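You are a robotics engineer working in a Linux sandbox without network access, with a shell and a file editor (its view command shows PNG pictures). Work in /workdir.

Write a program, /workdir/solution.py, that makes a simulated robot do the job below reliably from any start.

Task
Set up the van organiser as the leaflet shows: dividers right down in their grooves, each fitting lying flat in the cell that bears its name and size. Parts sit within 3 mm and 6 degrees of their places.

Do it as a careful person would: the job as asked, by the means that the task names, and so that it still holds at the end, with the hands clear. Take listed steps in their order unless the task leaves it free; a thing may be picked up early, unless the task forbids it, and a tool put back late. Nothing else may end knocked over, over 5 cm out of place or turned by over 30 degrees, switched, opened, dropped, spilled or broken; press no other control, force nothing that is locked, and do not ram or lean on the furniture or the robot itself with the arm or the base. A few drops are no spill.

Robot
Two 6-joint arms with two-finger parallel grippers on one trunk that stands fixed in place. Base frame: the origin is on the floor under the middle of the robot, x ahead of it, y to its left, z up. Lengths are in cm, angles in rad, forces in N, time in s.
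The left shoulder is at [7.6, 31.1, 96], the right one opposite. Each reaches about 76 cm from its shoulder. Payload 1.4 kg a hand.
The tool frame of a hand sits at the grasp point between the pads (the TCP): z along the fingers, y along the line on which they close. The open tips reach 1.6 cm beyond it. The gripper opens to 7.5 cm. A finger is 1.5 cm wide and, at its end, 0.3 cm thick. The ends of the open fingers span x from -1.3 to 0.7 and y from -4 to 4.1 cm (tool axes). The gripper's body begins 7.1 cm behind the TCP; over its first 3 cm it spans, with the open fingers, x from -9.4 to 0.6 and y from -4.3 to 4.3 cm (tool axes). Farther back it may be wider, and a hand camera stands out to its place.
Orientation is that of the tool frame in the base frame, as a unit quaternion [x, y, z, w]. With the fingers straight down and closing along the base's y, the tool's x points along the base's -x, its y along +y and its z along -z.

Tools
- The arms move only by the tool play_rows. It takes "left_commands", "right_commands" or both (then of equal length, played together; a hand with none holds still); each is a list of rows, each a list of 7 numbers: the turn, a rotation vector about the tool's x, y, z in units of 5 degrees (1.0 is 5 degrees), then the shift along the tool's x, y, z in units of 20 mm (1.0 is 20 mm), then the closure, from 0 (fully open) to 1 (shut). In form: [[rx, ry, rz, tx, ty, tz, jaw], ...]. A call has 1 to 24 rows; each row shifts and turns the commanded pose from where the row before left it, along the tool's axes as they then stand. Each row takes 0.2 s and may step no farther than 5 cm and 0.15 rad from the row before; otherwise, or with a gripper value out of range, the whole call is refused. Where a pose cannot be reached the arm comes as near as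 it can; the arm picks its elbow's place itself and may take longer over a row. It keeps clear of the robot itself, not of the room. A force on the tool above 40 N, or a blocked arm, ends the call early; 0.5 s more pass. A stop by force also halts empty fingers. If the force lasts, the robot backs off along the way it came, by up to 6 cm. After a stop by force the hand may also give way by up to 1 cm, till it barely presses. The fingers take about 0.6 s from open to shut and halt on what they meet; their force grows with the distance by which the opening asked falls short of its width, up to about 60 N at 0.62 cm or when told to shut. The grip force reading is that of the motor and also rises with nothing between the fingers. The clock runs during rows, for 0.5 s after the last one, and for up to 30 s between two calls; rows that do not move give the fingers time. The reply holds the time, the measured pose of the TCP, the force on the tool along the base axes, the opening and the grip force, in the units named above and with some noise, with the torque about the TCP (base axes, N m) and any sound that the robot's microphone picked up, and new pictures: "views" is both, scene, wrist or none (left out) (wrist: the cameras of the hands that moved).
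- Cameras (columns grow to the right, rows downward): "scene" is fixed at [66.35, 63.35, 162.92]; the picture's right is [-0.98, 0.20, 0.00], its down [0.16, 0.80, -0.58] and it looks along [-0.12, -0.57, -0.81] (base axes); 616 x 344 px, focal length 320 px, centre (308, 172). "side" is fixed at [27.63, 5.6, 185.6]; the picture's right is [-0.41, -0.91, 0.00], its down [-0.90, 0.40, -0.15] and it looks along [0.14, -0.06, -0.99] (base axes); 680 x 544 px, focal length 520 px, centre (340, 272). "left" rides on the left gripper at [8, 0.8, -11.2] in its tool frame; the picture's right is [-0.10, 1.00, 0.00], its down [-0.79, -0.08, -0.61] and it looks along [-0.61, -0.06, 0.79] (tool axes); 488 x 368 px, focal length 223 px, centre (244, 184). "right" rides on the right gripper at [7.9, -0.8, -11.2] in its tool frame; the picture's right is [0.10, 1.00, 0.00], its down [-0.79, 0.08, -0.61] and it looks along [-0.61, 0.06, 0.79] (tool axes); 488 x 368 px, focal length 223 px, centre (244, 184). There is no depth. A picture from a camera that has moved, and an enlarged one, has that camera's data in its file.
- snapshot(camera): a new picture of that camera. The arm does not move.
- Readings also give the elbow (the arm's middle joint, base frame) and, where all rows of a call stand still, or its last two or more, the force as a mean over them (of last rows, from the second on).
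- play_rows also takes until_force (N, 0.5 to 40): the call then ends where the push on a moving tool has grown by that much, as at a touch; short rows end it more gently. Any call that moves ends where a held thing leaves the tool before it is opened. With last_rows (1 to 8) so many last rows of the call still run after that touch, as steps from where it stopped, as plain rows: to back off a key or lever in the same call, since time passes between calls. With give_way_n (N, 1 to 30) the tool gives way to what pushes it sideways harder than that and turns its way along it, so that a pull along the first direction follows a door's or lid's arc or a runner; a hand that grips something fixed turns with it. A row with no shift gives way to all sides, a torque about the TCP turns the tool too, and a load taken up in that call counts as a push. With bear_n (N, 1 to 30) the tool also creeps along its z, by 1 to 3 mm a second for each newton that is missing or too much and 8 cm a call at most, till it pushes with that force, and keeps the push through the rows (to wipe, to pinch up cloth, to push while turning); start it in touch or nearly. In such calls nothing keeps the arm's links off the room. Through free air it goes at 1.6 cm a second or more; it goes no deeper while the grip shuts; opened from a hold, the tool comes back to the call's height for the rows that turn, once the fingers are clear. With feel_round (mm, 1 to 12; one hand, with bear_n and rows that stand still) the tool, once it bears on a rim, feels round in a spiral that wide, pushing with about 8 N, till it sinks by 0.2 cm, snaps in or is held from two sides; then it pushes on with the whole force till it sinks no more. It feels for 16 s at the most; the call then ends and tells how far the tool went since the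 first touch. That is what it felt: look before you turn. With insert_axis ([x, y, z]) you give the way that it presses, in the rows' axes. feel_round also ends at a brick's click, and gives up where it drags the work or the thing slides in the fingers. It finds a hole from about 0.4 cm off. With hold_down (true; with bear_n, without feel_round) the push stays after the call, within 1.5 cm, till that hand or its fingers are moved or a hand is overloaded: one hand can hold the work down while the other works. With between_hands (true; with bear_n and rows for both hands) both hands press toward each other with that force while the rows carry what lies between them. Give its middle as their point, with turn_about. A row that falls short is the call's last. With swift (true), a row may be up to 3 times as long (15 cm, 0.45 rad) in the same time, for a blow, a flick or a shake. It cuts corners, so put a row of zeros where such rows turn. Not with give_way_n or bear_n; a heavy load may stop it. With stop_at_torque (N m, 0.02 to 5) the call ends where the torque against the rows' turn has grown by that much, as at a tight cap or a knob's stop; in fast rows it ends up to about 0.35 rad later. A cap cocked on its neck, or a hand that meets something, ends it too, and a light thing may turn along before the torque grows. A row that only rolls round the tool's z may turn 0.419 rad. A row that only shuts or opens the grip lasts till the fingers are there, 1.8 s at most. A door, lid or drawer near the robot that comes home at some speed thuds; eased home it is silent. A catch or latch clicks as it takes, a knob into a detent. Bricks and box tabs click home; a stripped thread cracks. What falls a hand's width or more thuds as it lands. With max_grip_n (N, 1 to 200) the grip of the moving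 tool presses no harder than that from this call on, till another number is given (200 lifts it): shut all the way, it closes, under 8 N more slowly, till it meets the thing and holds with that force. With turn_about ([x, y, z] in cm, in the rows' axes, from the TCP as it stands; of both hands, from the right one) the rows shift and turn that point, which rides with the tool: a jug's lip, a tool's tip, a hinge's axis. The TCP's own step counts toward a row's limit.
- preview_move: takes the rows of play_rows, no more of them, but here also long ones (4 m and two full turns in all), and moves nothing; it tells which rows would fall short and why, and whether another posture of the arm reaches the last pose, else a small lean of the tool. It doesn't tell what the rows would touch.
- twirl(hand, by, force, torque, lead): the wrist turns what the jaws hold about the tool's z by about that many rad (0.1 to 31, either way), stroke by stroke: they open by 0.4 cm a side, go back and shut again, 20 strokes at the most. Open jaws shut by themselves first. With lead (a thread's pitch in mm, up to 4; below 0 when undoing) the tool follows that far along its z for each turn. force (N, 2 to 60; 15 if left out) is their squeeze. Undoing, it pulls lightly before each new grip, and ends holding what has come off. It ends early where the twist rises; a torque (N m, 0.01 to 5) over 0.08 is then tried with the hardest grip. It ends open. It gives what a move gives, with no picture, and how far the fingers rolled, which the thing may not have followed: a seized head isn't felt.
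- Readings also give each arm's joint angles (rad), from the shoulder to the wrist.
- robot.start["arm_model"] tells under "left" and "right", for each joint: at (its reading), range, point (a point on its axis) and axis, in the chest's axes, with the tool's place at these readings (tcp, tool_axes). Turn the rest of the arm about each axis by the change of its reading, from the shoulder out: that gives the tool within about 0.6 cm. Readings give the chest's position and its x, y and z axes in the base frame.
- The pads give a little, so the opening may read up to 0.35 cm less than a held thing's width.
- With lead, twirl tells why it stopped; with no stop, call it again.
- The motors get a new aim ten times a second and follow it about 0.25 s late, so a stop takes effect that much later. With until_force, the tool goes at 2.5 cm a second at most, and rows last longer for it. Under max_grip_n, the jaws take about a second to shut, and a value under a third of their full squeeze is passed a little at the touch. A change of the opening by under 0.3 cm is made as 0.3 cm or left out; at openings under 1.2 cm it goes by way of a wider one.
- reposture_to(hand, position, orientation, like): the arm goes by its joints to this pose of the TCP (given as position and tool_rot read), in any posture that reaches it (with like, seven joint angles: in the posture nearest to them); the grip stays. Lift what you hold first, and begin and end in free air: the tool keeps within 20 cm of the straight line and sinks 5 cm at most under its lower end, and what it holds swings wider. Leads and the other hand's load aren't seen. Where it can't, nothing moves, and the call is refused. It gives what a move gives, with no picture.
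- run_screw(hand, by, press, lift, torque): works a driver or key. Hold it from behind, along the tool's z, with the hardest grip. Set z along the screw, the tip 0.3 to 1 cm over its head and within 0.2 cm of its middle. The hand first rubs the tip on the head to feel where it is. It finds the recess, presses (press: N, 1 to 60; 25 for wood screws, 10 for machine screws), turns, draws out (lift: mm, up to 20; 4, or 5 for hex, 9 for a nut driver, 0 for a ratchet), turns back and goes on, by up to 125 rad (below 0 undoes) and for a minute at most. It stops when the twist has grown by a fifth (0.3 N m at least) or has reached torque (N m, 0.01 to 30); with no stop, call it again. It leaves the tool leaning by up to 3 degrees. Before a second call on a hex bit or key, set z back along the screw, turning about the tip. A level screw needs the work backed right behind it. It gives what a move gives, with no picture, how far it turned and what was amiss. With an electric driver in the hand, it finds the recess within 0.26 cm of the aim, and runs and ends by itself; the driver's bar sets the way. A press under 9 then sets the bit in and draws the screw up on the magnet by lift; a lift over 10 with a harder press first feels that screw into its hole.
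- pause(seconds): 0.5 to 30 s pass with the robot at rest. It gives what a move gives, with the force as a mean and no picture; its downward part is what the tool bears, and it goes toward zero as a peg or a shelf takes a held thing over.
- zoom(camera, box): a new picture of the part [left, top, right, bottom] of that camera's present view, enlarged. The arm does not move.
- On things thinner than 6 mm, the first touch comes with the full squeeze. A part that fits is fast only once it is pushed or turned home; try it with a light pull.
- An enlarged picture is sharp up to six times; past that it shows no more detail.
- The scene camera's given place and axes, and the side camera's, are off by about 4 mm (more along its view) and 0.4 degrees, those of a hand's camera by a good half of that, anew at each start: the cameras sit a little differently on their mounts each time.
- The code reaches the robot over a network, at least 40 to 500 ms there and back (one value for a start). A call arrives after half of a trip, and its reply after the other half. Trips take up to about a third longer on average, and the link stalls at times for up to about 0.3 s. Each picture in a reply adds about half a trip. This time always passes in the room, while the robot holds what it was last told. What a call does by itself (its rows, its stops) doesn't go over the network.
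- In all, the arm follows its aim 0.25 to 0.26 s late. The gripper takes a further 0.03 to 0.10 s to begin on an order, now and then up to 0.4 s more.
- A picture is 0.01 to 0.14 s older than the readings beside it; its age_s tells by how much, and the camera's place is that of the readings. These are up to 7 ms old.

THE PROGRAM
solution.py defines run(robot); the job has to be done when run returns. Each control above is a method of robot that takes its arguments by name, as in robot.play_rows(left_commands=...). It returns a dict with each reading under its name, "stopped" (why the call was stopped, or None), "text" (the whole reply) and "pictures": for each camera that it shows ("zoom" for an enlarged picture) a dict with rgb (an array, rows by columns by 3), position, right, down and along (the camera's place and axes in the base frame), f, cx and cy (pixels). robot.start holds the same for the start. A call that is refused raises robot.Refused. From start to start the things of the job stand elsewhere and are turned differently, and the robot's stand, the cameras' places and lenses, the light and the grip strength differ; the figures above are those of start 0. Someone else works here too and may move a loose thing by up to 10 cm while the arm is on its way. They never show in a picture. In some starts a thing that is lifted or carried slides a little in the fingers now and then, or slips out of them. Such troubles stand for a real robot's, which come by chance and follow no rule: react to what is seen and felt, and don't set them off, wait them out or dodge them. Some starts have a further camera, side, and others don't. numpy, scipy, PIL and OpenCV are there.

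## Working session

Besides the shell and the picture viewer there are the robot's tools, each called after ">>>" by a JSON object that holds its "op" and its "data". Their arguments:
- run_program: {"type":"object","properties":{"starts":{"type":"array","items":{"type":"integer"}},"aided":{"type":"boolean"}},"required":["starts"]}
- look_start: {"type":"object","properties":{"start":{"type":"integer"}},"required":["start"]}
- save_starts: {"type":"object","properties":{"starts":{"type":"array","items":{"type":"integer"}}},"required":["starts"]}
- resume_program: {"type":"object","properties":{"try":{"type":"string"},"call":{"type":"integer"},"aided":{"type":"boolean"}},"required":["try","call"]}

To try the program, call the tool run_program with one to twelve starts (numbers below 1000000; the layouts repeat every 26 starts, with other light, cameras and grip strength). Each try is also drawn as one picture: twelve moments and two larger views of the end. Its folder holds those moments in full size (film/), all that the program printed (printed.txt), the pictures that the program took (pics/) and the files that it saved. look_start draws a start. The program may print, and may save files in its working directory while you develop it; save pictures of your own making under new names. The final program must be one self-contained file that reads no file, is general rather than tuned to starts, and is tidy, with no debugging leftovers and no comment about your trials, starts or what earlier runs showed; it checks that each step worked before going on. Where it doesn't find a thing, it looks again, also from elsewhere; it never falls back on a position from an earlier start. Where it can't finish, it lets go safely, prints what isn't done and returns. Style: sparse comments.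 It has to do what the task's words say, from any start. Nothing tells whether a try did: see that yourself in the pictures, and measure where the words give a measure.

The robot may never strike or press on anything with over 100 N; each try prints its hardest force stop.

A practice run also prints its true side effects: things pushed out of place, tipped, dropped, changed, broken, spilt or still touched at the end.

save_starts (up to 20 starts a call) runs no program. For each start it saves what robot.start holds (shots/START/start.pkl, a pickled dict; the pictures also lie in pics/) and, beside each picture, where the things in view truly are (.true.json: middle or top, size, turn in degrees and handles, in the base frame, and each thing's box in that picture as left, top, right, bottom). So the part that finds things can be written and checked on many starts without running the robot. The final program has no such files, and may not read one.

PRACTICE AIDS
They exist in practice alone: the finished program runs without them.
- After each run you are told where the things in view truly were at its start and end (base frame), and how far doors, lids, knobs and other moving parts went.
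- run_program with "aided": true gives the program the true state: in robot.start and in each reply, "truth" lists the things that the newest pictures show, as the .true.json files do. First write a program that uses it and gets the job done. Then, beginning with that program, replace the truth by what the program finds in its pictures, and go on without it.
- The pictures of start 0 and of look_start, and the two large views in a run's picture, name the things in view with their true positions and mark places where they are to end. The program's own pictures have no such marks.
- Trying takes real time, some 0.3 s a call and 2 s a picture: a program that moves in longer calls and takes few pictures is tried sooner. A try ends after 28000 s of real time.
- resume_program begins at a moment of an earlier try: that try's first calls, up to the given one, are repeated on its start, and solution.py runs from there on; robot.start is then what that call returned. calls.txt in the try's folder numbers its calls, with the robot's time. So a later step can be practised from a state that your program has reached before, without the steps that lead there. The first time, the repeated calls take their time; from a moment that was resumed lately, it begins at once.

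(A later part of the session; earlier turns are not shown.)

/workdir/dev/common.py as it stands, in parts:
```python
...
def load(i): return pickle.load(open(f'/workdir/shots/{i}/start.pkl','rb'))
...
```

```bash
cd /workdir && cat > dev/kin.py <<'E'
import numpy as np
from scipy.spatial.transform import Rotation as Rot
def rv(v): return Rot.from_rotvec(v).as_matrix()
def logR(R): return Rot.from_matrix(R).as_rotvec()
def T_(R,p):
    T=np.eye(4);T[:3,:3]=R;T[:3,3]=p;return T
def inv(T):
    return T_(T[:3,:3].T,-T[:3,:3].T@T[:3,3])
DOWN=np.diag([-1.,1,-1])
def pose(p,yaw=0,tilt=0,az=0):
    # tilt outward toward azimuth az
    ax=np.array([np.sin(az),-np.cos(az),0])
    return T_(rv(ax*tilt)@rv([0,0,yaw])@DOWN,p)
class Arm:
    def __init__(s,start,h):
        m=start['arm_model'][h]; k=[0,1,3,4,5,6]
        s.P=np.array(m['point'])[k]+start['chest position'];s.A=np.array(m['axis'])[k];s.A/=np.linalg.norm(s.A,axis=1)[:,None]
        s.q0=np.array(m['at'])[k];s.lim=np.array(m['range'])[k]
        U,_,V=np.linalg.svd(np.array(m['tool_axes']).T)
        s.T0=T_(U@V,np.array(m['tcp'])+start['chest position'])
    def fk(s,q,jac=False):
        T=np.eye(4);ax=[];pt=[]
        for j in range(6):
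            ax.append(T[:3,:3]@s.A[j]);pt.append(T[:3,:3]@s.P[j]+T[:3,3])
            R=rv(s.A[j]*(q[j]-s.q0[j]));T=T@T_(R,s.P[j]-R@s.P[j])
        T=T@s.T0
        if not jac: return T
        ax=np.array(ax);pt=np.array(pt)
        return T,np.r_[np.cross(ax,T[:3,3]-pt).T,ax.T],pt,ax
    def ik(s,G,q=None):
        q=np.array([0,.6,1.2,1.,1.57,0]) if q is None else q.copy()
        W=np.r_[1,1,1,20,20,20]
        for i in range(60):
            T,J,_,_=s.fk(q,True)
            e=np.r_[G[:3,3]-T[:3,3],logR(G[:3,:3]@T[:3,:3].T)]*W
            if np.abs(e).max()<1e-3: break
            J=J*W[:,None]
            d=np.linalg.solve(J.T@J+0.3*np.eye(6),J.T@e)
            d*=min(1,.4/np.abs(d).max())
            q=np.clip(q+d,s.lim[:,0],s.lim[:,1]);q[2]=max(q[2],.25)
        return q,np.abs(e).max()
def meas(r,h): return T_(Rot.from_quat(r[h+'_tool_rot']).as_matrix(),r[h+'_position'])
def rows_to(A,B,jaw,step=3.,ang=.13,n=None):
    w=logR(A[:3,:3].T@B[:3,:3]);d=B[:3,3]-A[:3,3]
    n=n or max(1,int(np.ceil(max(np.linalg.norm(d)/step,np.linalg.norm(w)/ang))))
    out=[]
    for i in range(n):
        R=A[:3,:3]@rv(w*i/n)
        out.append([*(np.degrees(w/n)/5),*(R.T@d/n/2),jaw])
    return [[float(x) for x in r] for r in out]
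E
cat > solution.py <<'E'
import sys; sys.path.insert(0,'/workdir/dev')
from kin import *
import pickle
from PIL import Image
np.set_printoptions(precision=3,suppress=True,linewidth=200)
def run(robot):
    S=robot.start
    cmd={h:meas(S,h) for h in('left','right')}
    arm={h:Arm(S,h) for h in cmd}
    log=[]
    def go(h,G,jaw=0,**kw):
        rows=rows_to(cmd[h],G,jaw)+[[0]*6+[jaw]]*2
        while rows:
            r=robot.play_rows(**{h+'_commands':rows[:24]},**kw);rows=rows[24:]
        cmd[h]=G
        M=meas(r,h);q=np.array(r[h+'_joint angles'])[[0,1,3,4,5,6]]
        qi,e=arm[h].ik(G,q)
        print(h,'err',M[:3,3]-G[:3,3],np.degrees(logR(M[:3,:3]@G[:3,:3].T)),'dq',np.degrees(q-qi),'ik',round(e,3),'fk',arm[h].fk(q)[:3,3]-M[:3,3],'F',r[h+'_wrist_force'],r[h+'_gripper_width'],r['stopped'],r['clock'])
        log.append((h,G,r));return r
    def zoom(name,cam,box):
        p=robot.zoom(camera=cam,box=box)['pictures']['zoom'];log.append((name,p));Image.fromarray(p['rgb']).save(name+'.png')
    def zat(name,cam,X,half):
        c=S['pictures'][cam];d=X-c['position'];z=d@c['along']
        u=c['cx']+c['f']*(d@c['right'])/z;v=c['cy']+c['f']*(d@c['down'])/z;w=half*c['f']/z
        zoom(name,cam,[int(u-w),int(v-w*.8),int(u+w),int(v+w*.8)])
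    h='left'
    r=go(h,cmd[h]);print(r['text']);go(h,cmd[h]);go(h,cmd[h])
    r=go(h,pose([45,20,95]),views='wrist');print(r['text'])
    go(h,pose([45,15,86],0,.15),views='wrist')
    go(h,pose([50,10,82],0,.3),views='wrist')
    zoom('z1','left',[0,0,488,368]);zoom('z2','left',[160,100,330,228])
    go(h,pose([50,10,82],0,.3),jaw=.7,views='wrist')
    go(h,pose([50,10,82],0,.3),jaw=1,views='wrist')
    go(h,pose([50,10,82],0,.3),jaw=1,views='wrist')
    go(h,pose([45,15,100],0,.3),jaw=0)
    for k,(roll,jaw) in enumerate([(0,0),(1.57,0),(-1.57,0),(-1.57,1),(0,1)]):
        G=pose([52,15,112],0,np.pi/2+.2,-.2)@T_(rv([0,0,roll]),[0,0,0])
        G=pose([52,15,112],-.2,np.pi/2+.2,-.2)@T_(rv([0,0,roll]),[0,0,0])
        go(h,G,jaw);r=go(h,G,jaw)
        c=(meas(r,h)@[-1,0,-9,1])[:3]
        zat(f'g{k}','side',c,17);zat(f's{k}','scene',c,17)
        c=(meas(r,h)@[-2,0,-3,1])[:3]
        zat(f'gg{k}','side',c,8)
    pickle.dump(log,open('log.pkl','wb'))
E
```

```text
(no output)
```

>>> {"op": "run_program", "data": {"starts": [0]}}

```text
start 0: the program ran to its end; ended at 50 s after 38 calls; force stops 0; side effects: none; picture: runs/004_start0/film.png
truly, at the start (base frame, cm): large cross middle [44.8, -18.5, 74.5], turned -83.0 degrees; yellow divider middle [47.8, 47.0, 75.0], turned -90.0 degrees; large tee middle [37.6, -6.0, 73.9], turned 107.0 degrees; yellow divider middle [47.8, 43.6, 75.0], turned -90.0 degrees; large elbow middle [61.7, 40.9, 74.5], turned 61.0 degrees; yellow divider middle [47.8, 40.2, 75.0], turned -90.0 degrees; large coupling middle [43.1, -33.8, 74.5], turned 42.0 degrees; small coupling middle [71.6, 39.1, 73.9], turned 28.0 degrees; yellow divider middle [47.8, 36.8, 75.0], turned -90.0 degrees; small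 elbow middle [64.7, -16.6, 74.2], turned -55.0 degrees; yellow divider middle [47.8, 33.4, 75.0], turned -90.0 degrees; small tee middle [69.7, -27.6, 74.2], turned 65.0 degrees; yellow divider middle [47.8, 30.0, 75.0], turned -90.0 degrees; small cross middle [55.3, -18.5, 74.2], turned -85.0 degrees
truly, at the end (base frame, cm): large cross middle [44.8, -18.5, 74.5], turned -83.0 degrees; yellow divider middle [47.8, 47.0, 75.0], turned -90.0 degrees; large tee middle [37.6, -6.0, 73.9], turned 107.0 degrees; yellow divider middle [47.8, 43.6, 75.0], turned -90.0 degrees; large elbow middle [61.7, 40.9, 74.5], turned 61.0 degrees; yellow divider middle [47.8, 40.2, 75.0], turned -90.0 degrees; large coupling middle [43.1, -33.8, 74.5], turned 42.0 degrees; small coupling middle [71.6, 39.1, 73.9], turned 28.0 degrees; yellow divider middle [47.8, 36.8, 75.0], turned -90.0 degrees; small elbow middle [64.7, -16.6, 74.2], turned -55.0 degrees; yellow divider middle [47.8, 33.4, 75.0], turned -90.0 degrees; small tee middle [69.7, -27.6, 74.2], turned 65.0 degrees; yellow divider middle [47.8, 30.0, 75.0], turned -90.0 degrees; small cross middle [55.3, -18.5, 74.2], turned -85.0 degrees; van organiser middle [56.3, 7.0, 75.2], turned -90.0 degrees; organiser kit board middle [55.3, 7.0, 73.2], turned -90.0 degrees
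, -4.1, 0.2] 7.51 None 9.1
left err [-0.64  0.22  0.58] [-0.543  1.318 -1.01 ] dq [-0.282 -0.993  0.444  1.525 -1.324 -0.903] ik 0.0 fk [-0.017 -0.014 -0.057] F [-9.3, 5.6, 0.1] 7.51 None 10.8
left err [-0.3   0.12  0.74] [-0.674  0.62  -0.914] dq [-0.282 -0.993  0.043  1.124 -1.095 -0.903] ik 0.0 fk [ 0.026 -0.015 -0.014] F [-5.4, 3.0, 0.9] 2.23 None 13.2
left err [-0.26  0.1   0.74] [-0.691  0.507 -0.8  ] dq [-0.282 -0.993  0.043  1.067 -1.095 -0.903] ik 0.0 fk [ 0.008 -0.005 -0.011] F [-4.9, 3.0, 1.7] 0.0 None 14.8
left err [-0.26  0.09  0.74] [-0.691  0.507 -0.8  ] dq [-0.282 -0.993  0.043  1.067 -1.095 -0.846] ik 0.0 fk [ 0.008  0.    -0.011] F [-3.9, 3.2, 1.6] 0.0 None 16.1
left err [-0.09 -0.45 -1.36] [0.062 1.447 0.357] dq [ 0.372  1.279  1.096 -0.902 -0.278  0.904] ik 0.0 fk [ 0.033  0.024 -0.013] F [-0.9, -1.6, -4.8] 7.45 None 18.6
left err [-0.21 -0.23  1.04] [-1.461 -0.464  0.309] dq [ 0.615 -0.918 -1.091  1.277  1.176  0.961] ik 0.0 fk [0.041 0.023 0.047] F [-0.7, -1.5, 4.7] 7.45 None 22.0
left err [-0.21 -0.22  1.07] [-1.388 -0.471  0.397] dq [ 0.615 -0.803 -1.091  1.162  1.176  0.961] ik 0.0 fk [ 0.071  0.001 -0.027] F [-0.2, -1.2, 4.5] 7.45 None 23.3
left err [0.09 0.   1.04] [-1.38  -0.705 -0.955] dq [-0.405 -0.908 -0.949  0.852 -1.18   1.104] ik 0.0 fk [ 0.021 -0.017  0.016] F [0.4, -0.3, 4.6] 7.45 None 28.3
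left err [0.08 0.   1.03] [-1.255 -0.603 -0.945] dq [-0.405 -0.908 -0.949  0.852 -1.18   1.047] ik 0.0 fk [ 0.03  -0.017  0.03 ] F [1.5, 1.0, 5.1] 7.45 None 29.6
left err [-0.02 -0.1   1.02] [ 0.599 -0.82   0.796] dq [ 0.524 -1.085 -1.009  1.303  1.038 -1.013] ik 0.0 fk [ 0.005 -0.036  0.033] F [0.2, -1.7, 4.1] 7.45 None 37.6
left err [-0.03 -0.09  1.07] [ 0.349 -1.024  0.775] dq [ 0.524 -0.971 -1.009  1.016  1.038 -0.841] ik 0.0 fk [ 0.021 -0.048  0.022] F [-0.4, -2.1, 4.9] 7.45 None 38.9
left err [-0.05 -0.1   1.03] [ 0.201 -0.958  0.582] dq [ 0.409 -0.971 -0.894  1.016  0.923 -0.555] ik 0.0 fk [ 0.034  0.029 -0.007] F [0.1, -1.2, 4.0] 0.0 None 42.0
left err [-0.05 -0.09  1.01] [ 0.201 -0.958  0.582] dq [ 0.409 -0.971 -0.894  1.016  0.923 -0.555] ik 0.0 fk [0.034 0.019 0.013] F [0.4, -1.7, 2.9] 0.0 None 43.3
left err [ 0.04 -0.05 -1.56] [-0.416  1.303 -0.993] dq [-0.474  1.26   1.487 -1.474 -1.288  1.076] ik 0.0 fk [ 0.026 -0.03  -0.036] F [0.5, 1.6, -6.5] 0.0 None 48.2
left err [ 0.04 -0.06 -1.53] [-0.256  1.287 -0.977] dq [-0.474  1.202  1.43  -1.474 -1.288  0.961] ik 0.0 fk [ 0.025 -0.01   0.027] F [0.0, 2.3, -5.2] 0.0 None 49.4
```

```bash
cd /workdir && head -40 runs/004_start0/printed.txt; ls runs/004_start0 runs/004_start0/pics; cat > dev/mont.py <<'E'
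import sys
from PIL import Image
def mont(files,out,cols=3,scale=1.0):
    ims=[Image.open(f).convert('RGB') if isinstance(f,str) else (f if isinstance(f,Image.Image) else Image.fromarray(f)) for f in files]
    ims=[i.resize((int(i.width*scale),int(i.height*scale)),Image.LANCZOS) for i in ims]
    w=max(i.width for i in ims);h=max(i.height for i in ims)
    W=Image.new('RGB',(w*cols,h*((len(ims)+cols-1)//cols)))
    for k,i in enumerate(ims): W.paste(i,(w*(k%cols),h*(k//cols)))
    W.save(out)
if __name__=='__main__': mont(sys.argv[4:],sys.argv[1],int(sys.argv[2]),float(sys.argv[3]))
E
cd runs/004_start0; python3 ../../dev/mont.py ../../view/a.png 3 1 g0.png g1.png g2.png gg0.png gg1.png gg3.png;  python3 ../../dev/mont.py ../../view/b.png 3 1 pics/00[1-9]_left.png z2.png; python3 ../../dev/mont.py ../../view/c.png 3 1 s0.png s1.png s2.png s3.png s4.png
```

```text
left err [ 0.02 -0.01  0.  ] [-0.001  0.    -0.115] dq [ 0.054  0.092 -0.15   0.084 -0.024 -0.004] ik 0.0 fk [0.025 0.004 0.022] F [-0.2, 0.6, -0.8] 7.51 None 1.2
clock: 1.2
left_position: [25.51, 46.81, 99.51]
left_tool_rot: [-0.008, 1.0, 0.003, -0.005]
left_wrist_force: [-0.2, 0.6, -0.8]
left_mean force: [0.1, 0.04, -0.06]
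left_torque: [0.01, -0.01, -0.01]
left_gripper_width: 7.51
left_grip_force: 0.1
left_joint angles: [-0.609, 0.084, 0.0, 1.679, 1.384, 1.581, -0.592]
left_elbow: [9.48, 32.41, 122.3]
right_position: [26.86, -45.22, 100.21]
right_tool_rot: [0.007, 1.0, 0.003, -0.004]
right_wrist_force: [-0.8, -0.7, -0.1]
right_mean force: [-0.08, 0.11, -0.2]
right_torque: [-0.01, 0.0, 0.03]
right_gripper_width: 7.51
right_grip_force: 0.1
right_joint angles: [-0.543, 0.099, 0.0, 1.635, 1.417, 1.571, -0.529]
right_elbow: [9.9, -32.42, 122.3]
left joints allow a turn about the tool's z of: [1.396, -2.793]
chest position: [0.01, 0.0, 96.0]
chest axes: [[1.0, 0.0, 0.0], [0.0, 1.0, 0.0], [0.0, 0.0, 1.0]]
left err [ 0.02 -0.01  0.  ] [-0.001  0.    -0.115] dq [ 0.054  0.092 -0.15   0.084 -0.024 -0.004] ik 0.0 fk [0.025 0.004 0.022] F [-0.3, 0.2, 0.4] 7.51 None 2.5
left err [ 0.02 -0.01  0.  ] [-0.001  0.    -0.115] dq [ 0.054  0.092 -0.15   0.084 -0.024 -0.004] ik 0.0 fk [0.025 0.004 0.022] F [0.1, 0.0, -0.2] 7.51 None 3.7
left err [-0.09  0.09  0.44] [-0.573 -1.146 -0.917] dq [-0.087 -1.67   1.613 -1.187 -0.276 -1.003] ik 0.0 fk [ 0.026 -0.018  0.004] F [-12.4, 3.1, -4.9] 7.51 None 7.2
clock: 7.2
left_position: [44.91, 20.09, 95.44]
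left_tool_rot: [0.008, 1.0, -0.005, 0.01]
left_wrist_force: [-12.4, 3.1, -4.9]
left_mean force: [-11.68, 3.12, -4.14]
left_torque: [-0.07, -0.13, -0.1]
left_gripper_width: 7.51
left_grip_force: 0.1
left_joint angles: [0.225, 0.696, 0.0, 0.984, 1.44, 1.566, 0.209]
left_elbow: [24.39, 25.79, 116.28]
right_position: [26.86, -45.22, 100.21]
right_tool_rot: [0.007, 1.0, 0.003, -0.004]
right_wrist_force: [0.3, -0.6, -0.1]
right_mean force: [-0.13, 0.04, -0.12]
runs/004_start0:
calls.txt
film
film.png
g0.png
g1.png
g2.png
g3.png
g4.png
gg0.png
gg1.png
gg2.png
gg3.png
gg4.png
log.pkl
pics
printed.txt
s0.png
s1.png
s2.png
s3.png
s4.png
solution.py
z1.png
z2.png

runs/004_start0/pics:
000_left.json
000_left.png
000_right.json
000_right.png
000_scene.json
000_scene.png
000_side.json
000_side.png
004_left.json
004_left.png
006_left.json
006_left.png
007_left.json
007_left.png
008_zoom.json
008_zoom.png
009_zoom.json
009_zoom.png
010_left.json
010_left.png
012_left.json
012_left.png
013_left.json
013_left.png
018_zoom.json
018_zoom.png
019_zoom.json
019_zoom.png
021_zoom.json
021_zoom.png
025_zoom.json
025_zoom.png
026_zoom.json
026_zoom.png
027_zoom.json
027_zoom.png
032_zoom.json
032_zoom.png
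033_zoom.json
033_zoom.png
034_zoom.json
034_zoom.png
038_zoom.json
038_zoom.png
039_zoom.json
039_zoom.png
040_zoom.json
040_zoom.png
044_zoom.json
044_zoom.png
045_zoom.json
045_zoom.png
046_zoom.json
046_zoom.png
```

View /workdir/view/a.png

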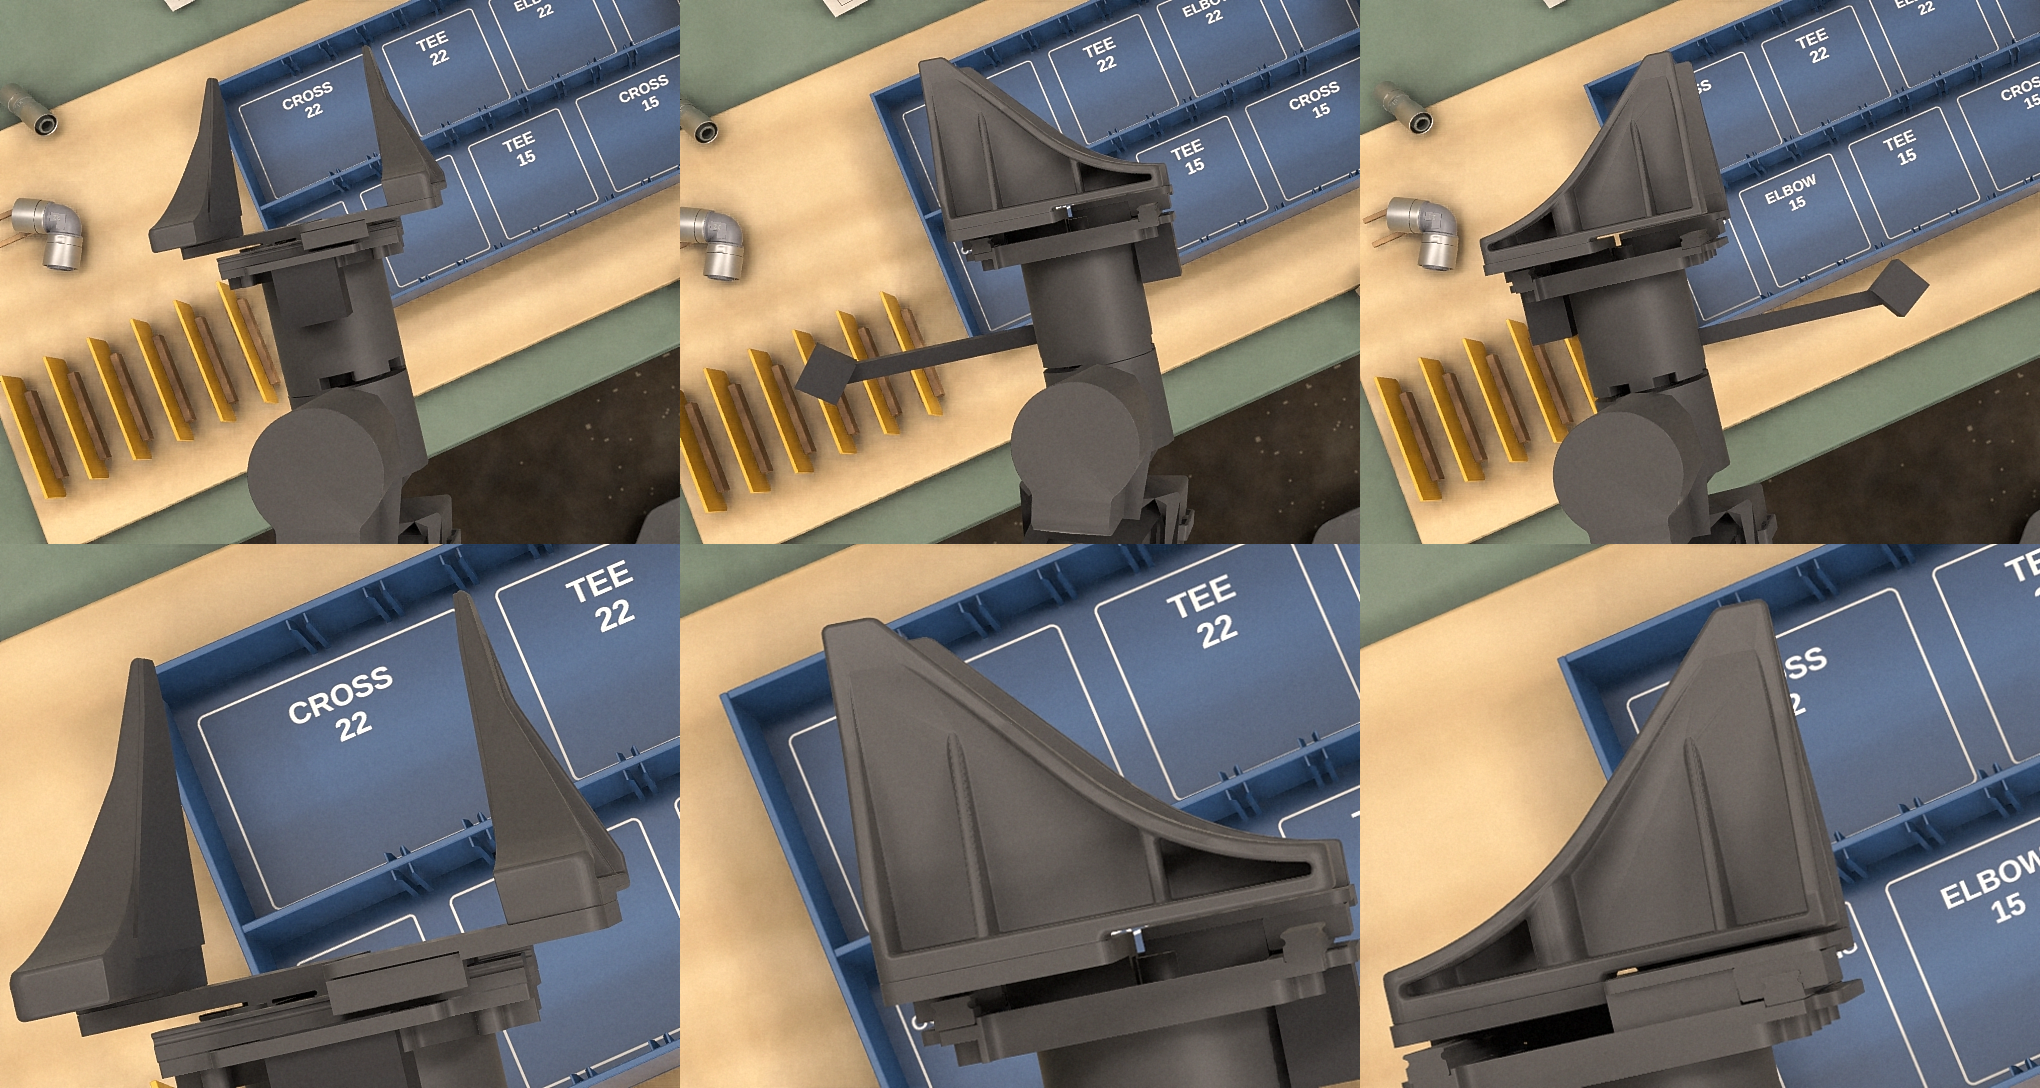

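View /workdir/view/b.png

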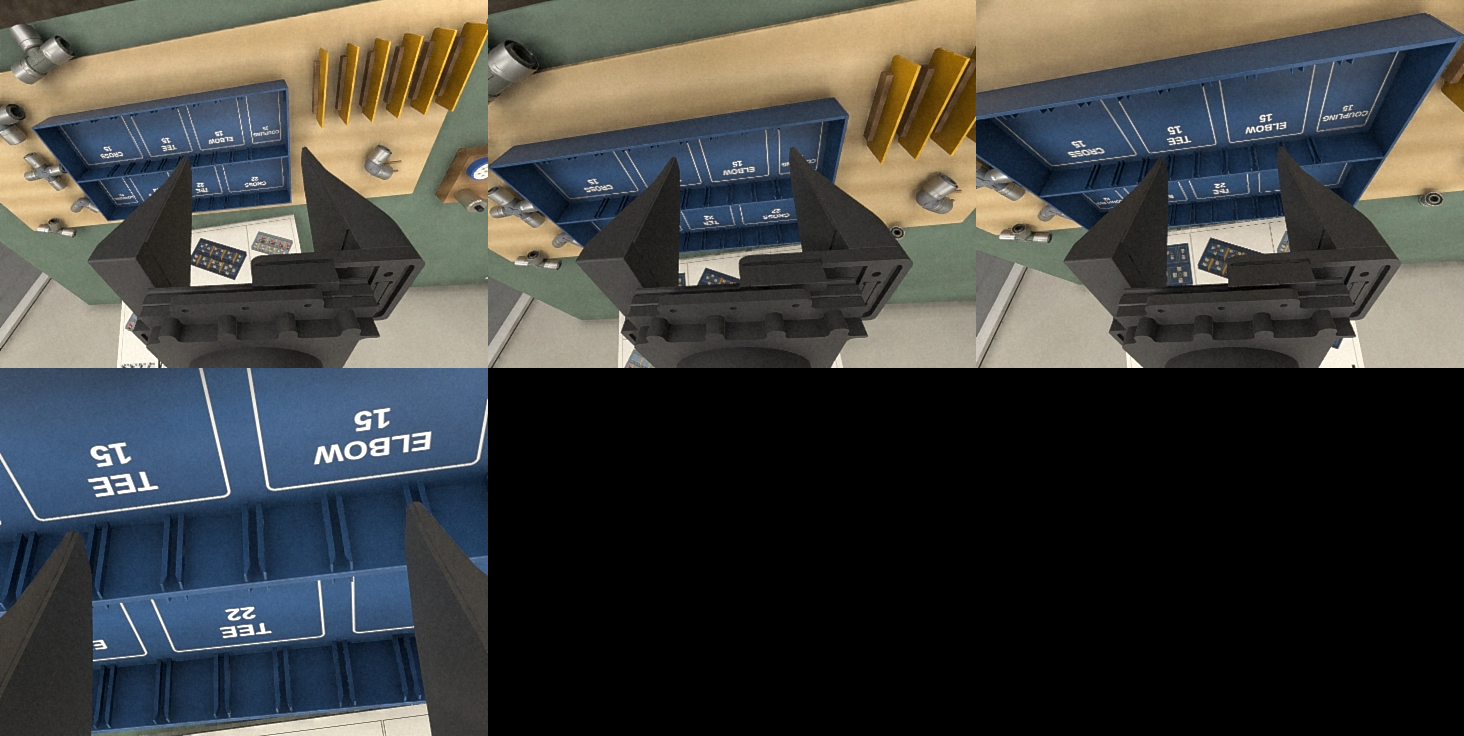

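```bash
cd /workdir && cat > dev/rig.py <<'E'
from kin import *
import pickle
from PIL import Image
np.set_printoptions(precision=3,suppress=True,linewidth=200)
class Rig:
    def __init__(s,robot):
        s.robot=robot;s.S=S=robot.start
        s.cmd={h:meas(S,h) for h in('left','right')}
        s.arm={h:Arm(S,h) for h in s.cmd};s.log=[('start',S)];s.last=S
    def go(s,h,G,jaw=0,still=2,step=3,say=True,**kw):
        rows=rows_to(s.cmd[h],G,jaw,step)+[[0]*6+[jaw]]*still
        while rows:
            k=dict(kw)
            if len(rows)>24: k.pop('views',None)
            r=s.robot.play_rows(**{h+'_commands':rows[:24]},**k);rows=rows[24:]
        s.cmd[h]=G;s.last=r
        M=meas(r,h);q=np.array(r[h+'_joint angles'])[[0,1,3,4,5,6]]
        qi,e=s.arm[h].ik(G,q)
        if say: print(h,'err',M[:3,3]-G[:3,3],'dq',np.degrees(q-qi).round(2),'ik',round(e,3),'F',r[h+'_wrist_force'],r[h+'_gripper_width'],r[h+'_grip_force'],r['stopped'],r['clock'])
        s.log.append(('go',h,G,r));return r
    def zoom(s,name,cam,box):
        p=s.robot.zoom(camera=cam,box=box)['pictures']['zoom'];s.log.append(('zoom',name,p));Image.fromarray(p['rgb']).save(name+'.png');return p
    def zat(s,name,cam,X,half):
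        c=s.S['pictures'][cam] if cam in('scene','side') else s.last['pictures'][cam]
        d=np.array(X)-c['position'];z=d@c['along'];H,W=c['rgb'].shape[:2]
        u=c['cx']+c['f']*(d@c['right'])/z;v=c['cy']+c['f']*(d@c['down'])/z;w=half*c['f']/z
        return s.zoom(name,cam,[max(0,int(u-w)),max(0,int(v-w*H/W)),min(W,int(u+w)),min(H,int(v+w*H/W))])
    def save(s): pickle.dump(s.log,open('log.pkl','wb'))
def campose(arm_start,h,pos,look,roll=0):
    # tool pose whose camera sits at pos and looks at look
    pass
E
cat > solution.py <<'E'
import sys; sys.path.insert(0,'/workdir/dev')
from rig import *
def run(robot):
    g=Rig(robot)
    for k,y in enumerate((-7,2.5,12,21)):
        g.zat(f't{k}','side',[56.3,y,74],12)
    g.zat('tall','side',[56.3,7,74],22)
    g.zat('sall','scene',[56.3,7,74],24)
    for t in robot.start['truth']:
        if 'div' not in t['name']: g.zat(t['name'].replace(' ','_'),'side',t['centre'],10)
    h='left'
    g.go(h,pose([48,20,95],0,0),views='wrist')
    g.go(h,pose([51,18,80.5],0,.1),views='wrist')
    g.zoom('w0','left',[0,0,488,368])
    g.zoom('w1','left',[190,120,300,203])
    g.zoom('w2','left',[150,40,330,176])
    g.go(h,pose([47,19,82],1.2,.1),views='wrist')
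    g.zoom('w3','left',[150,40,330,176])
    g.zoom('w4','left',[190,120,300,203])
    g.go(h,pose([47,19,86],0,.1))
    g.go(h,pose([49,33,81],0,.1),views='wrist')
    g.zoom('w5','left',[120,60,370,250])
    g.go(h,pose([49,27,82],1.3,.1),views='wrist')
    g.zoom('w6','left',[120,60,370,250])
    h='right'
    g.go(h,pose([44,-18,90],0,0))
    g.go(h,pose([45,-18.5,79],0,0),views='wrist')
    g.zoom('w7','right',[150,70,340,220])
    g.go(h,pose([55,-18.5,80],0,.1),views='wrist')
    g.zoom('w8','right',[150,70,340,220])
    g.go(h,pose([44,-34,79],0,0),views='wrist')
    g.zoom('w9','right',[150,70,340,220])
    g.save()
E
```

```text
(no output)
```

>>> {"op": "run_program", "data": {"starts": [0], "aided": true}}

```text
start 0: the program ran to its end; ended at 36 s after 34 calls; force stops 0; side effects: none; picture: runs/005_start0/film.png
truly, at the start (base frame, cm): large cross middle [44.8, -18.5, 74.5], turned -83.0 degrees; yellow divider middle [47.8, 47.0, 75.0], turned -90.0 degrees; large tee middle [37.6, -6.0, 73.9], turned 107.0 degrees; yellow divider middle [47.8, 43.6, 75.0], turned -90.0 degrees; large elbow middle [61.7, 40.9, 74.5], turned 61.0 degrees; yellow divider middle [47.8, 40.2, 75.0], turned -90.0 degrees; large coupling middle [43.1, -33.8, 74.5], turned 42.0 degrees; small coupling middle [71.6, 39.1, 73.9], turned 28.0 degrees; yellow divider middle [47.8, 36.8, 75.0], turned -90.0 degrees; small elbow middle [64.7, -16.6, 74.2], turned -55.0 degrees; yellow divider middle [47.8, 33.4, 75.0], turned -90.0 degrees; small tee middle [69.7, -27.6, 74.2], turned 65.0 degrees; yellow divider middle [47.8, 30.0, 75.0], turned -90.0 degrees; small cross middle [55.3, -18.5, 74.2], turned -85.0 degrees
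truly, at the end (base frame, cm): large cross middle [44.8, -18.5, 74.5], turned -83.0 degrees; yellow divider middle [47.8, 47.0, 75.0], turned -90.0 degrees; large tee middle [37.6, -6.0, 73.9], turned 107.0 degrees; yellow divider middle [47.8, 43.6, 75.0], turned -90.0 degrees; large elbow middle [61.7, 40.9, 74.5], turned 61.0 degrees; yellow divider middle [47.8, 40.2, 75.0], turned -90.0 degrees; large coupling middle [43.1, -33.8, 74.5], turned 42.0 degrees; small coupling middle [71.6, 39.1, 73.9], turned 28.0 degrees; yellow divider middle [47.8, 36.8, 75.0], turned -90.0 degrees; small elbow middle [64.7, -16.6, 74.2], turned -55.0 degrees; yellow divider middle [47.8, 33.4, 75.0], turned -90.0 degrees; small tee middle [69.7, -27.6, 74.2], turned 65.0 degrees; yellow divider middle [47.8, 30.0, 75.0], turned -90.0 degrees; small cross middle [55.3, -18.5, 74.2], turned -85.0 degrees; organiser kit board middle [55.3, 7.0, 73.2], turned -90.0 degrees; van organiser middle [56.3, 7.0, 75.2], turned -90.0 degrees
left err [-0.84  1.51  0.49] dq [-1.68 -8.51 14.55 -1.48 -0.28 -2.54] ik 2.593 F [-10.3, 2.4, -4.0] 7.51 0.1 None 9.1
left err [-0.96  1.26  1.4 ] dq [-1.51 -5.35  6.73 -2.28 -1.1  -1.85] ik 0.0 F [-2.3, 1.3, 3.1] 7.51 0.0 None 11.3
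left err [-1.78  0.92 -0.81] dq [-1.1  -1.03  3.98 -0.96 -0.65 -2.48] ik 0.0 F [9.8, -2.2, -2.6] 7.51 0.1 None 15.3
left err [-1.21  1.16  0.73] dq [-1.64 -5.02  6.85 -2.96 -1.1  -0.25] ik 0.001 F [-11.4, 3.5, -0.9] 7.51 0.0 None 19.0
left err [-2.03  1.34  0.76] dq [-1.63 -4.22  5.93 -0.95  0.79 -0.67] ik 0.0 F [-9.7, -1.5, 0.6] 7.51 0.0 None 21.1
left err [-1.67  1.73 -0.86] dq [-2.23 -0.54  2.94 -0.38  0.46 -2.76] ik 0.0 F [10.3, 0.9, -1.7] 7.51 0.1 None 24.5
right err [-0.04  0.3   0.36] dq [ 0.18 -1.27  1.15 -1.11 -0.68 -0.39] ik 0.0 F [-11.9, -3.9, -2.1] 7.51 0.1 None 28.3
right err [0.   0.61 1.05] dq [ 0.45 -1.24 -0.31  0.95 -0.68  0.45] ik 0.0 F [0.1, 1.0, 2.6] 7.51 0.0 None 30.2
right err [-0.14  0.57  0.54] dq [ 0.24 -2.75  4.2  -2.41 -1.23  0.7 ] ik 0.0 F [-17.5, -2.6, -0.7] 7.51 0.0 None 32.4
right err [-0.66  0.26 -1.08] dq [ 0.18  2.24 -0.74  1.11  0.13  0.98] ik 0.0 F [9.7, -0.5, -3.3] 7.51 0.1 None 35.2
```

```bash
cd /workdir/runs/005_start0; python3 ../../dev/mont.py ../../view/a.png 4 1 w0.png w1.png w2.png w3.png w4.png w5.png w6.png w7.png w8.png w9.png;  python3 ../../dev/mont.py ../../view/b.png 4 0.75 large*.png small*.png; python3 - <<'E'
import pickle
L=pickle.load(open('log.pkl','rb'))
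for e in L:
    if e[0]=='go' and e[1]=='left':
        print([l for l in e[3]['text'].split('\n') if not l.startswith(('left_','right_','chest'))], [k for k in e[3] if not k.startswith(('left_','right_','chest'))])
E
```

```text
['clock: 9.1', 'left hand out of reach, approached as far as the arm can: row 12 (row 12: joint 4 at its end (1 is at the shoulder); short by 1.8 cm and 0.0 rad)', "left joints allow a turn about the tool's z of: [2.269, -1.92]"] ['stopped', 'text', 'clock', 'left hand out of reach, approached as far as the arm can', "left joints allow a turn about the tool's z of", 'truth', 'pictures']
['clock: 11.3', "left joints allow a turn about the tool's z of: [2.269, -1.745]"] ['stopped', 'text', 'clock', "left joints allow a turn about the tool's z of", 'truth', 'pictures']
['clock: 15.3', "left joints allow a turn about the tool's z of: [3.491, -0.698]"] ['stopped', 'text', 'clock', "left joints allow a turn about the tool's z of", 'truth', 'pictures']
['clock: 19.0', "left joints allow a turn about the tool's z of: [2.269, -1.745]"] ['stopped', 'text', 'clock', "left joints allow a turn about the tool's z of", 'truth', 'pictures']
['clock: 21.1', "left joints allow a turn about the tool's z of: [1.92, -2.094]"] ['stopped', 'text', 'clock', "left joints allow a turn about the tool's z of", 'truth', 'pictures']
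['clock: 24.5', "left joints allow a turn about the tool's z of: [3.491, -0.698]"] ['stopped', 'text', 'clock', "left joints allow a turn about the tool's z of", 'truth', 'pictures']
```

View /workdir/view/a.png

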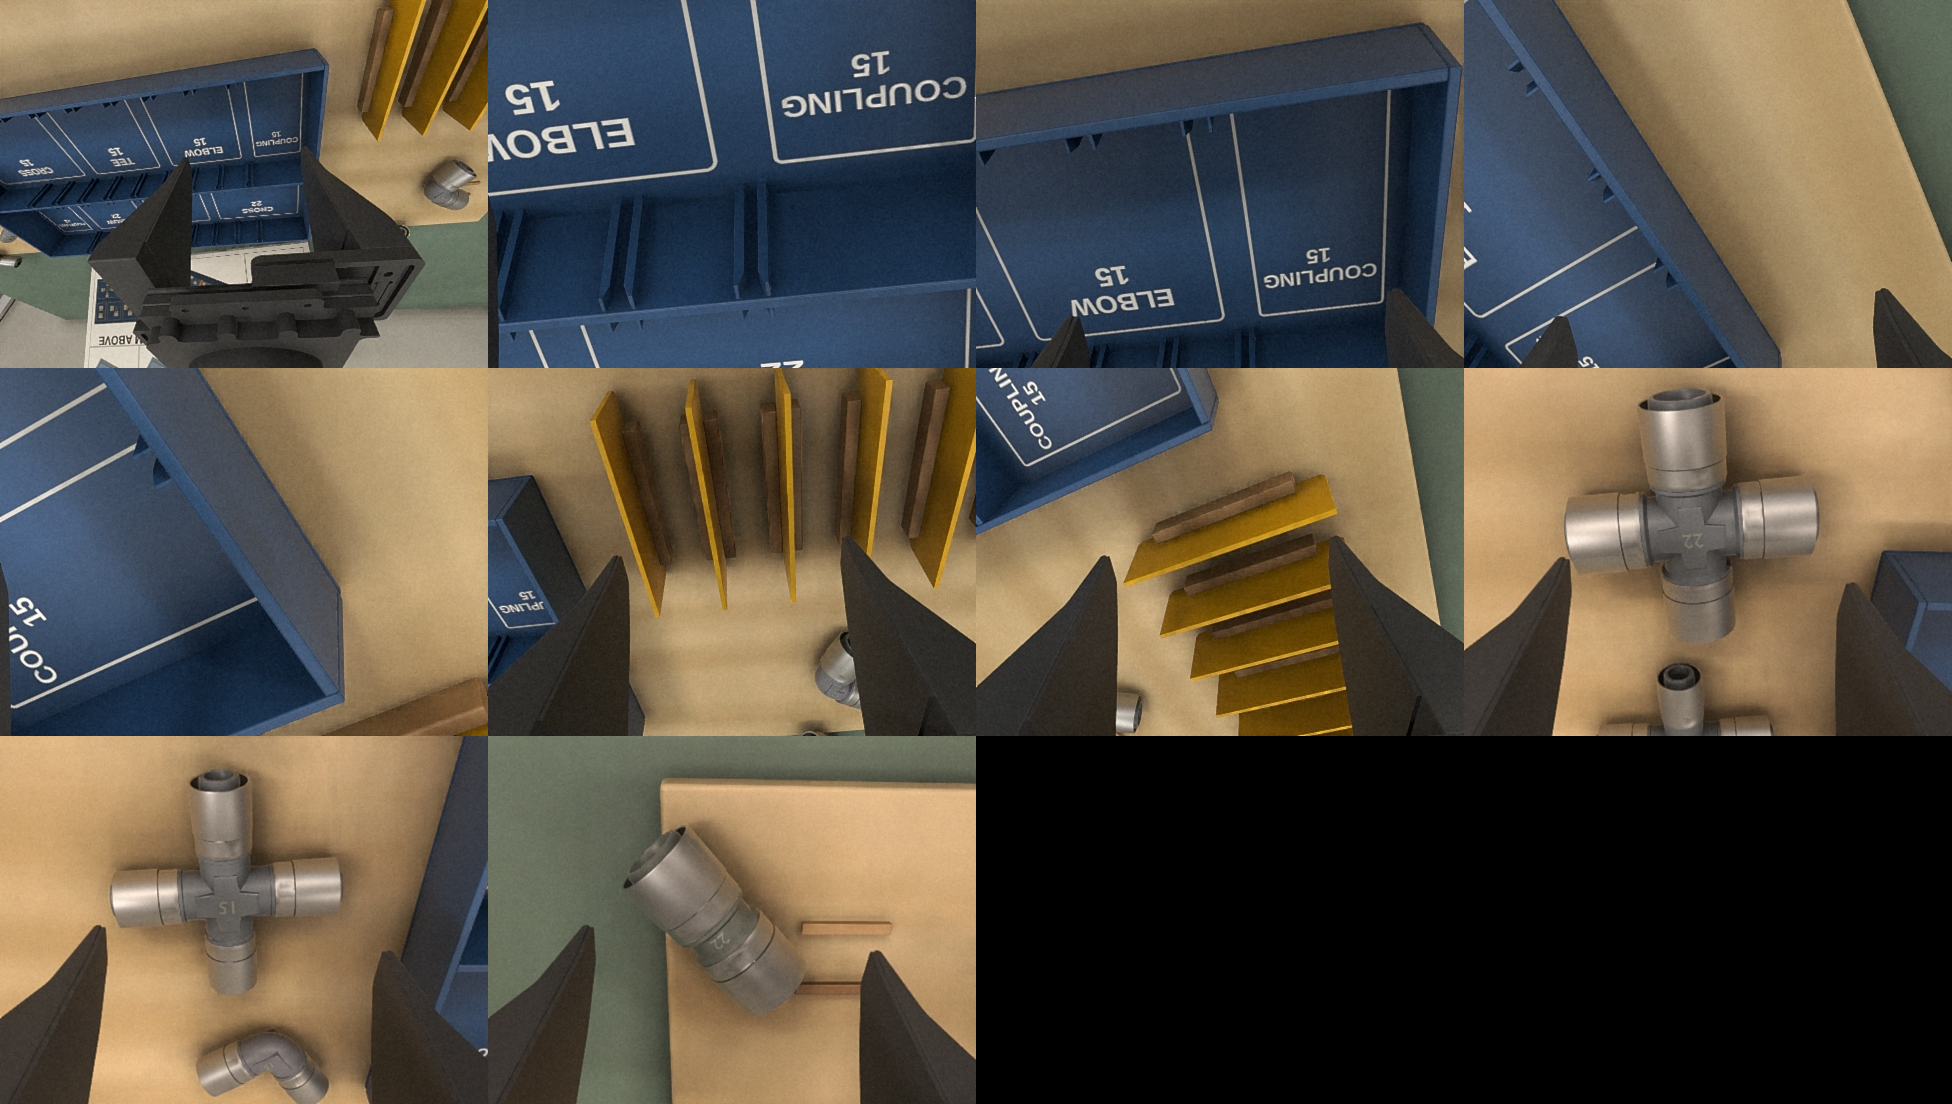

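View /workdir/view/b.png

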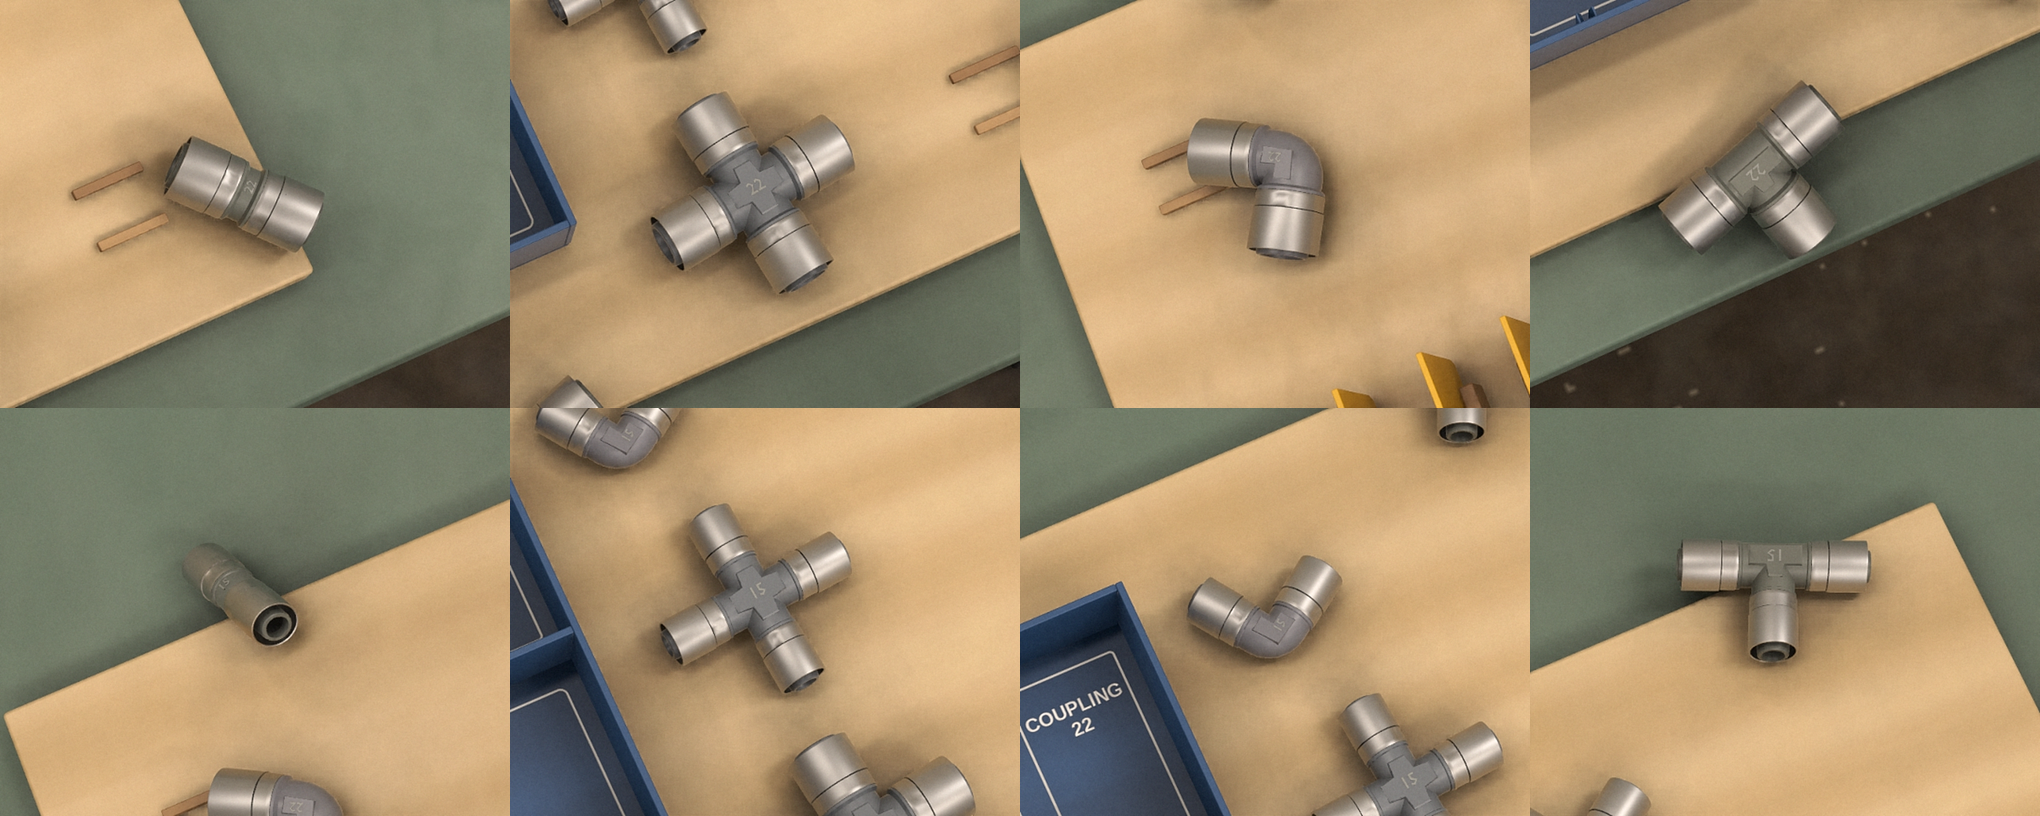

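```bash
cd /workdir/dev && cat > vis0.py <<'E'
import numpy as np, cv2, pickle
from kin import *
from PIL import Image, ImageDraw
def camT(p):
    U,_,V=np.linalg.svd(np.c_[p['right'],p['down'],p['along']]);return T_(U@V,p['position'])
def proj(p,C,X):
    Y=(np.asarray(X,float)-C[:3,3])@C[:3,:3]
    return np.stack([p['cx']+p['f']*Y[...,0]/Y[...,2],p['cy']+p['f']*Y[...,1]/Y[...,2]],-1)
def rect(p,C,z,xr,yr,res):
    # image rows: x decreasing, cols: y decreasing
    xs=np.arange(xr[1],xr[0],-1/res);ys=np.arange(yr[1],yr[0],-1/res)
    X=np.stack(list(np.meshgrid(xs,ys,indexing='ij'))+[np.full((len(xs),len(ys)),z)],-1)
    uv=proj(p,C,X).astype(np.float32)-.5
    return cv2.remap(p['rgb'],uv[...,0],uv[...,1],cv2.INTER_CUBIC)
def zooms(run):
    return {e[1]:e[2] for e in pickle.load(open(f'/workdir/runs/{run}/log.pkl','rb')) if e[0]=='zoom'}
E
python3 - <<'E'
from vis0 import *
Z=zooms('005_start0')
c=np.array([56.3,7,73.2])
for zz,name in((73.45,'floor'),(77.2,'top')):
    acc=None
    for k in range(4):
        p=Z[f't{k}'];r=rect(p,camT(p),zz,(c[0]-12,c[0]+12),(c[1]-20,c[1]+20),45)
        acc=r if acc is None else np.where((cv2.erode(r.max(2),np.ones((9,9)))>0)[...,None],r,acc)
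    im=Image.fromarray(acc);d=ImageDraw.Draw(im)
    for y in range(-20,21): d.line([((20-y)*45,0),((20-y)*45,12)],fill='red');d.text(((20-y)*45+2,12),str(y),fill='red')
    for x in range(-12,13): d.line([(0,(12-x)*45),(12,(12-x)*45)],fill='red');d.text((14,(12-x)*45),str(x),fill='red')
    im.save(f'../view/{name}.png')
E
```

```text
(no output)
```

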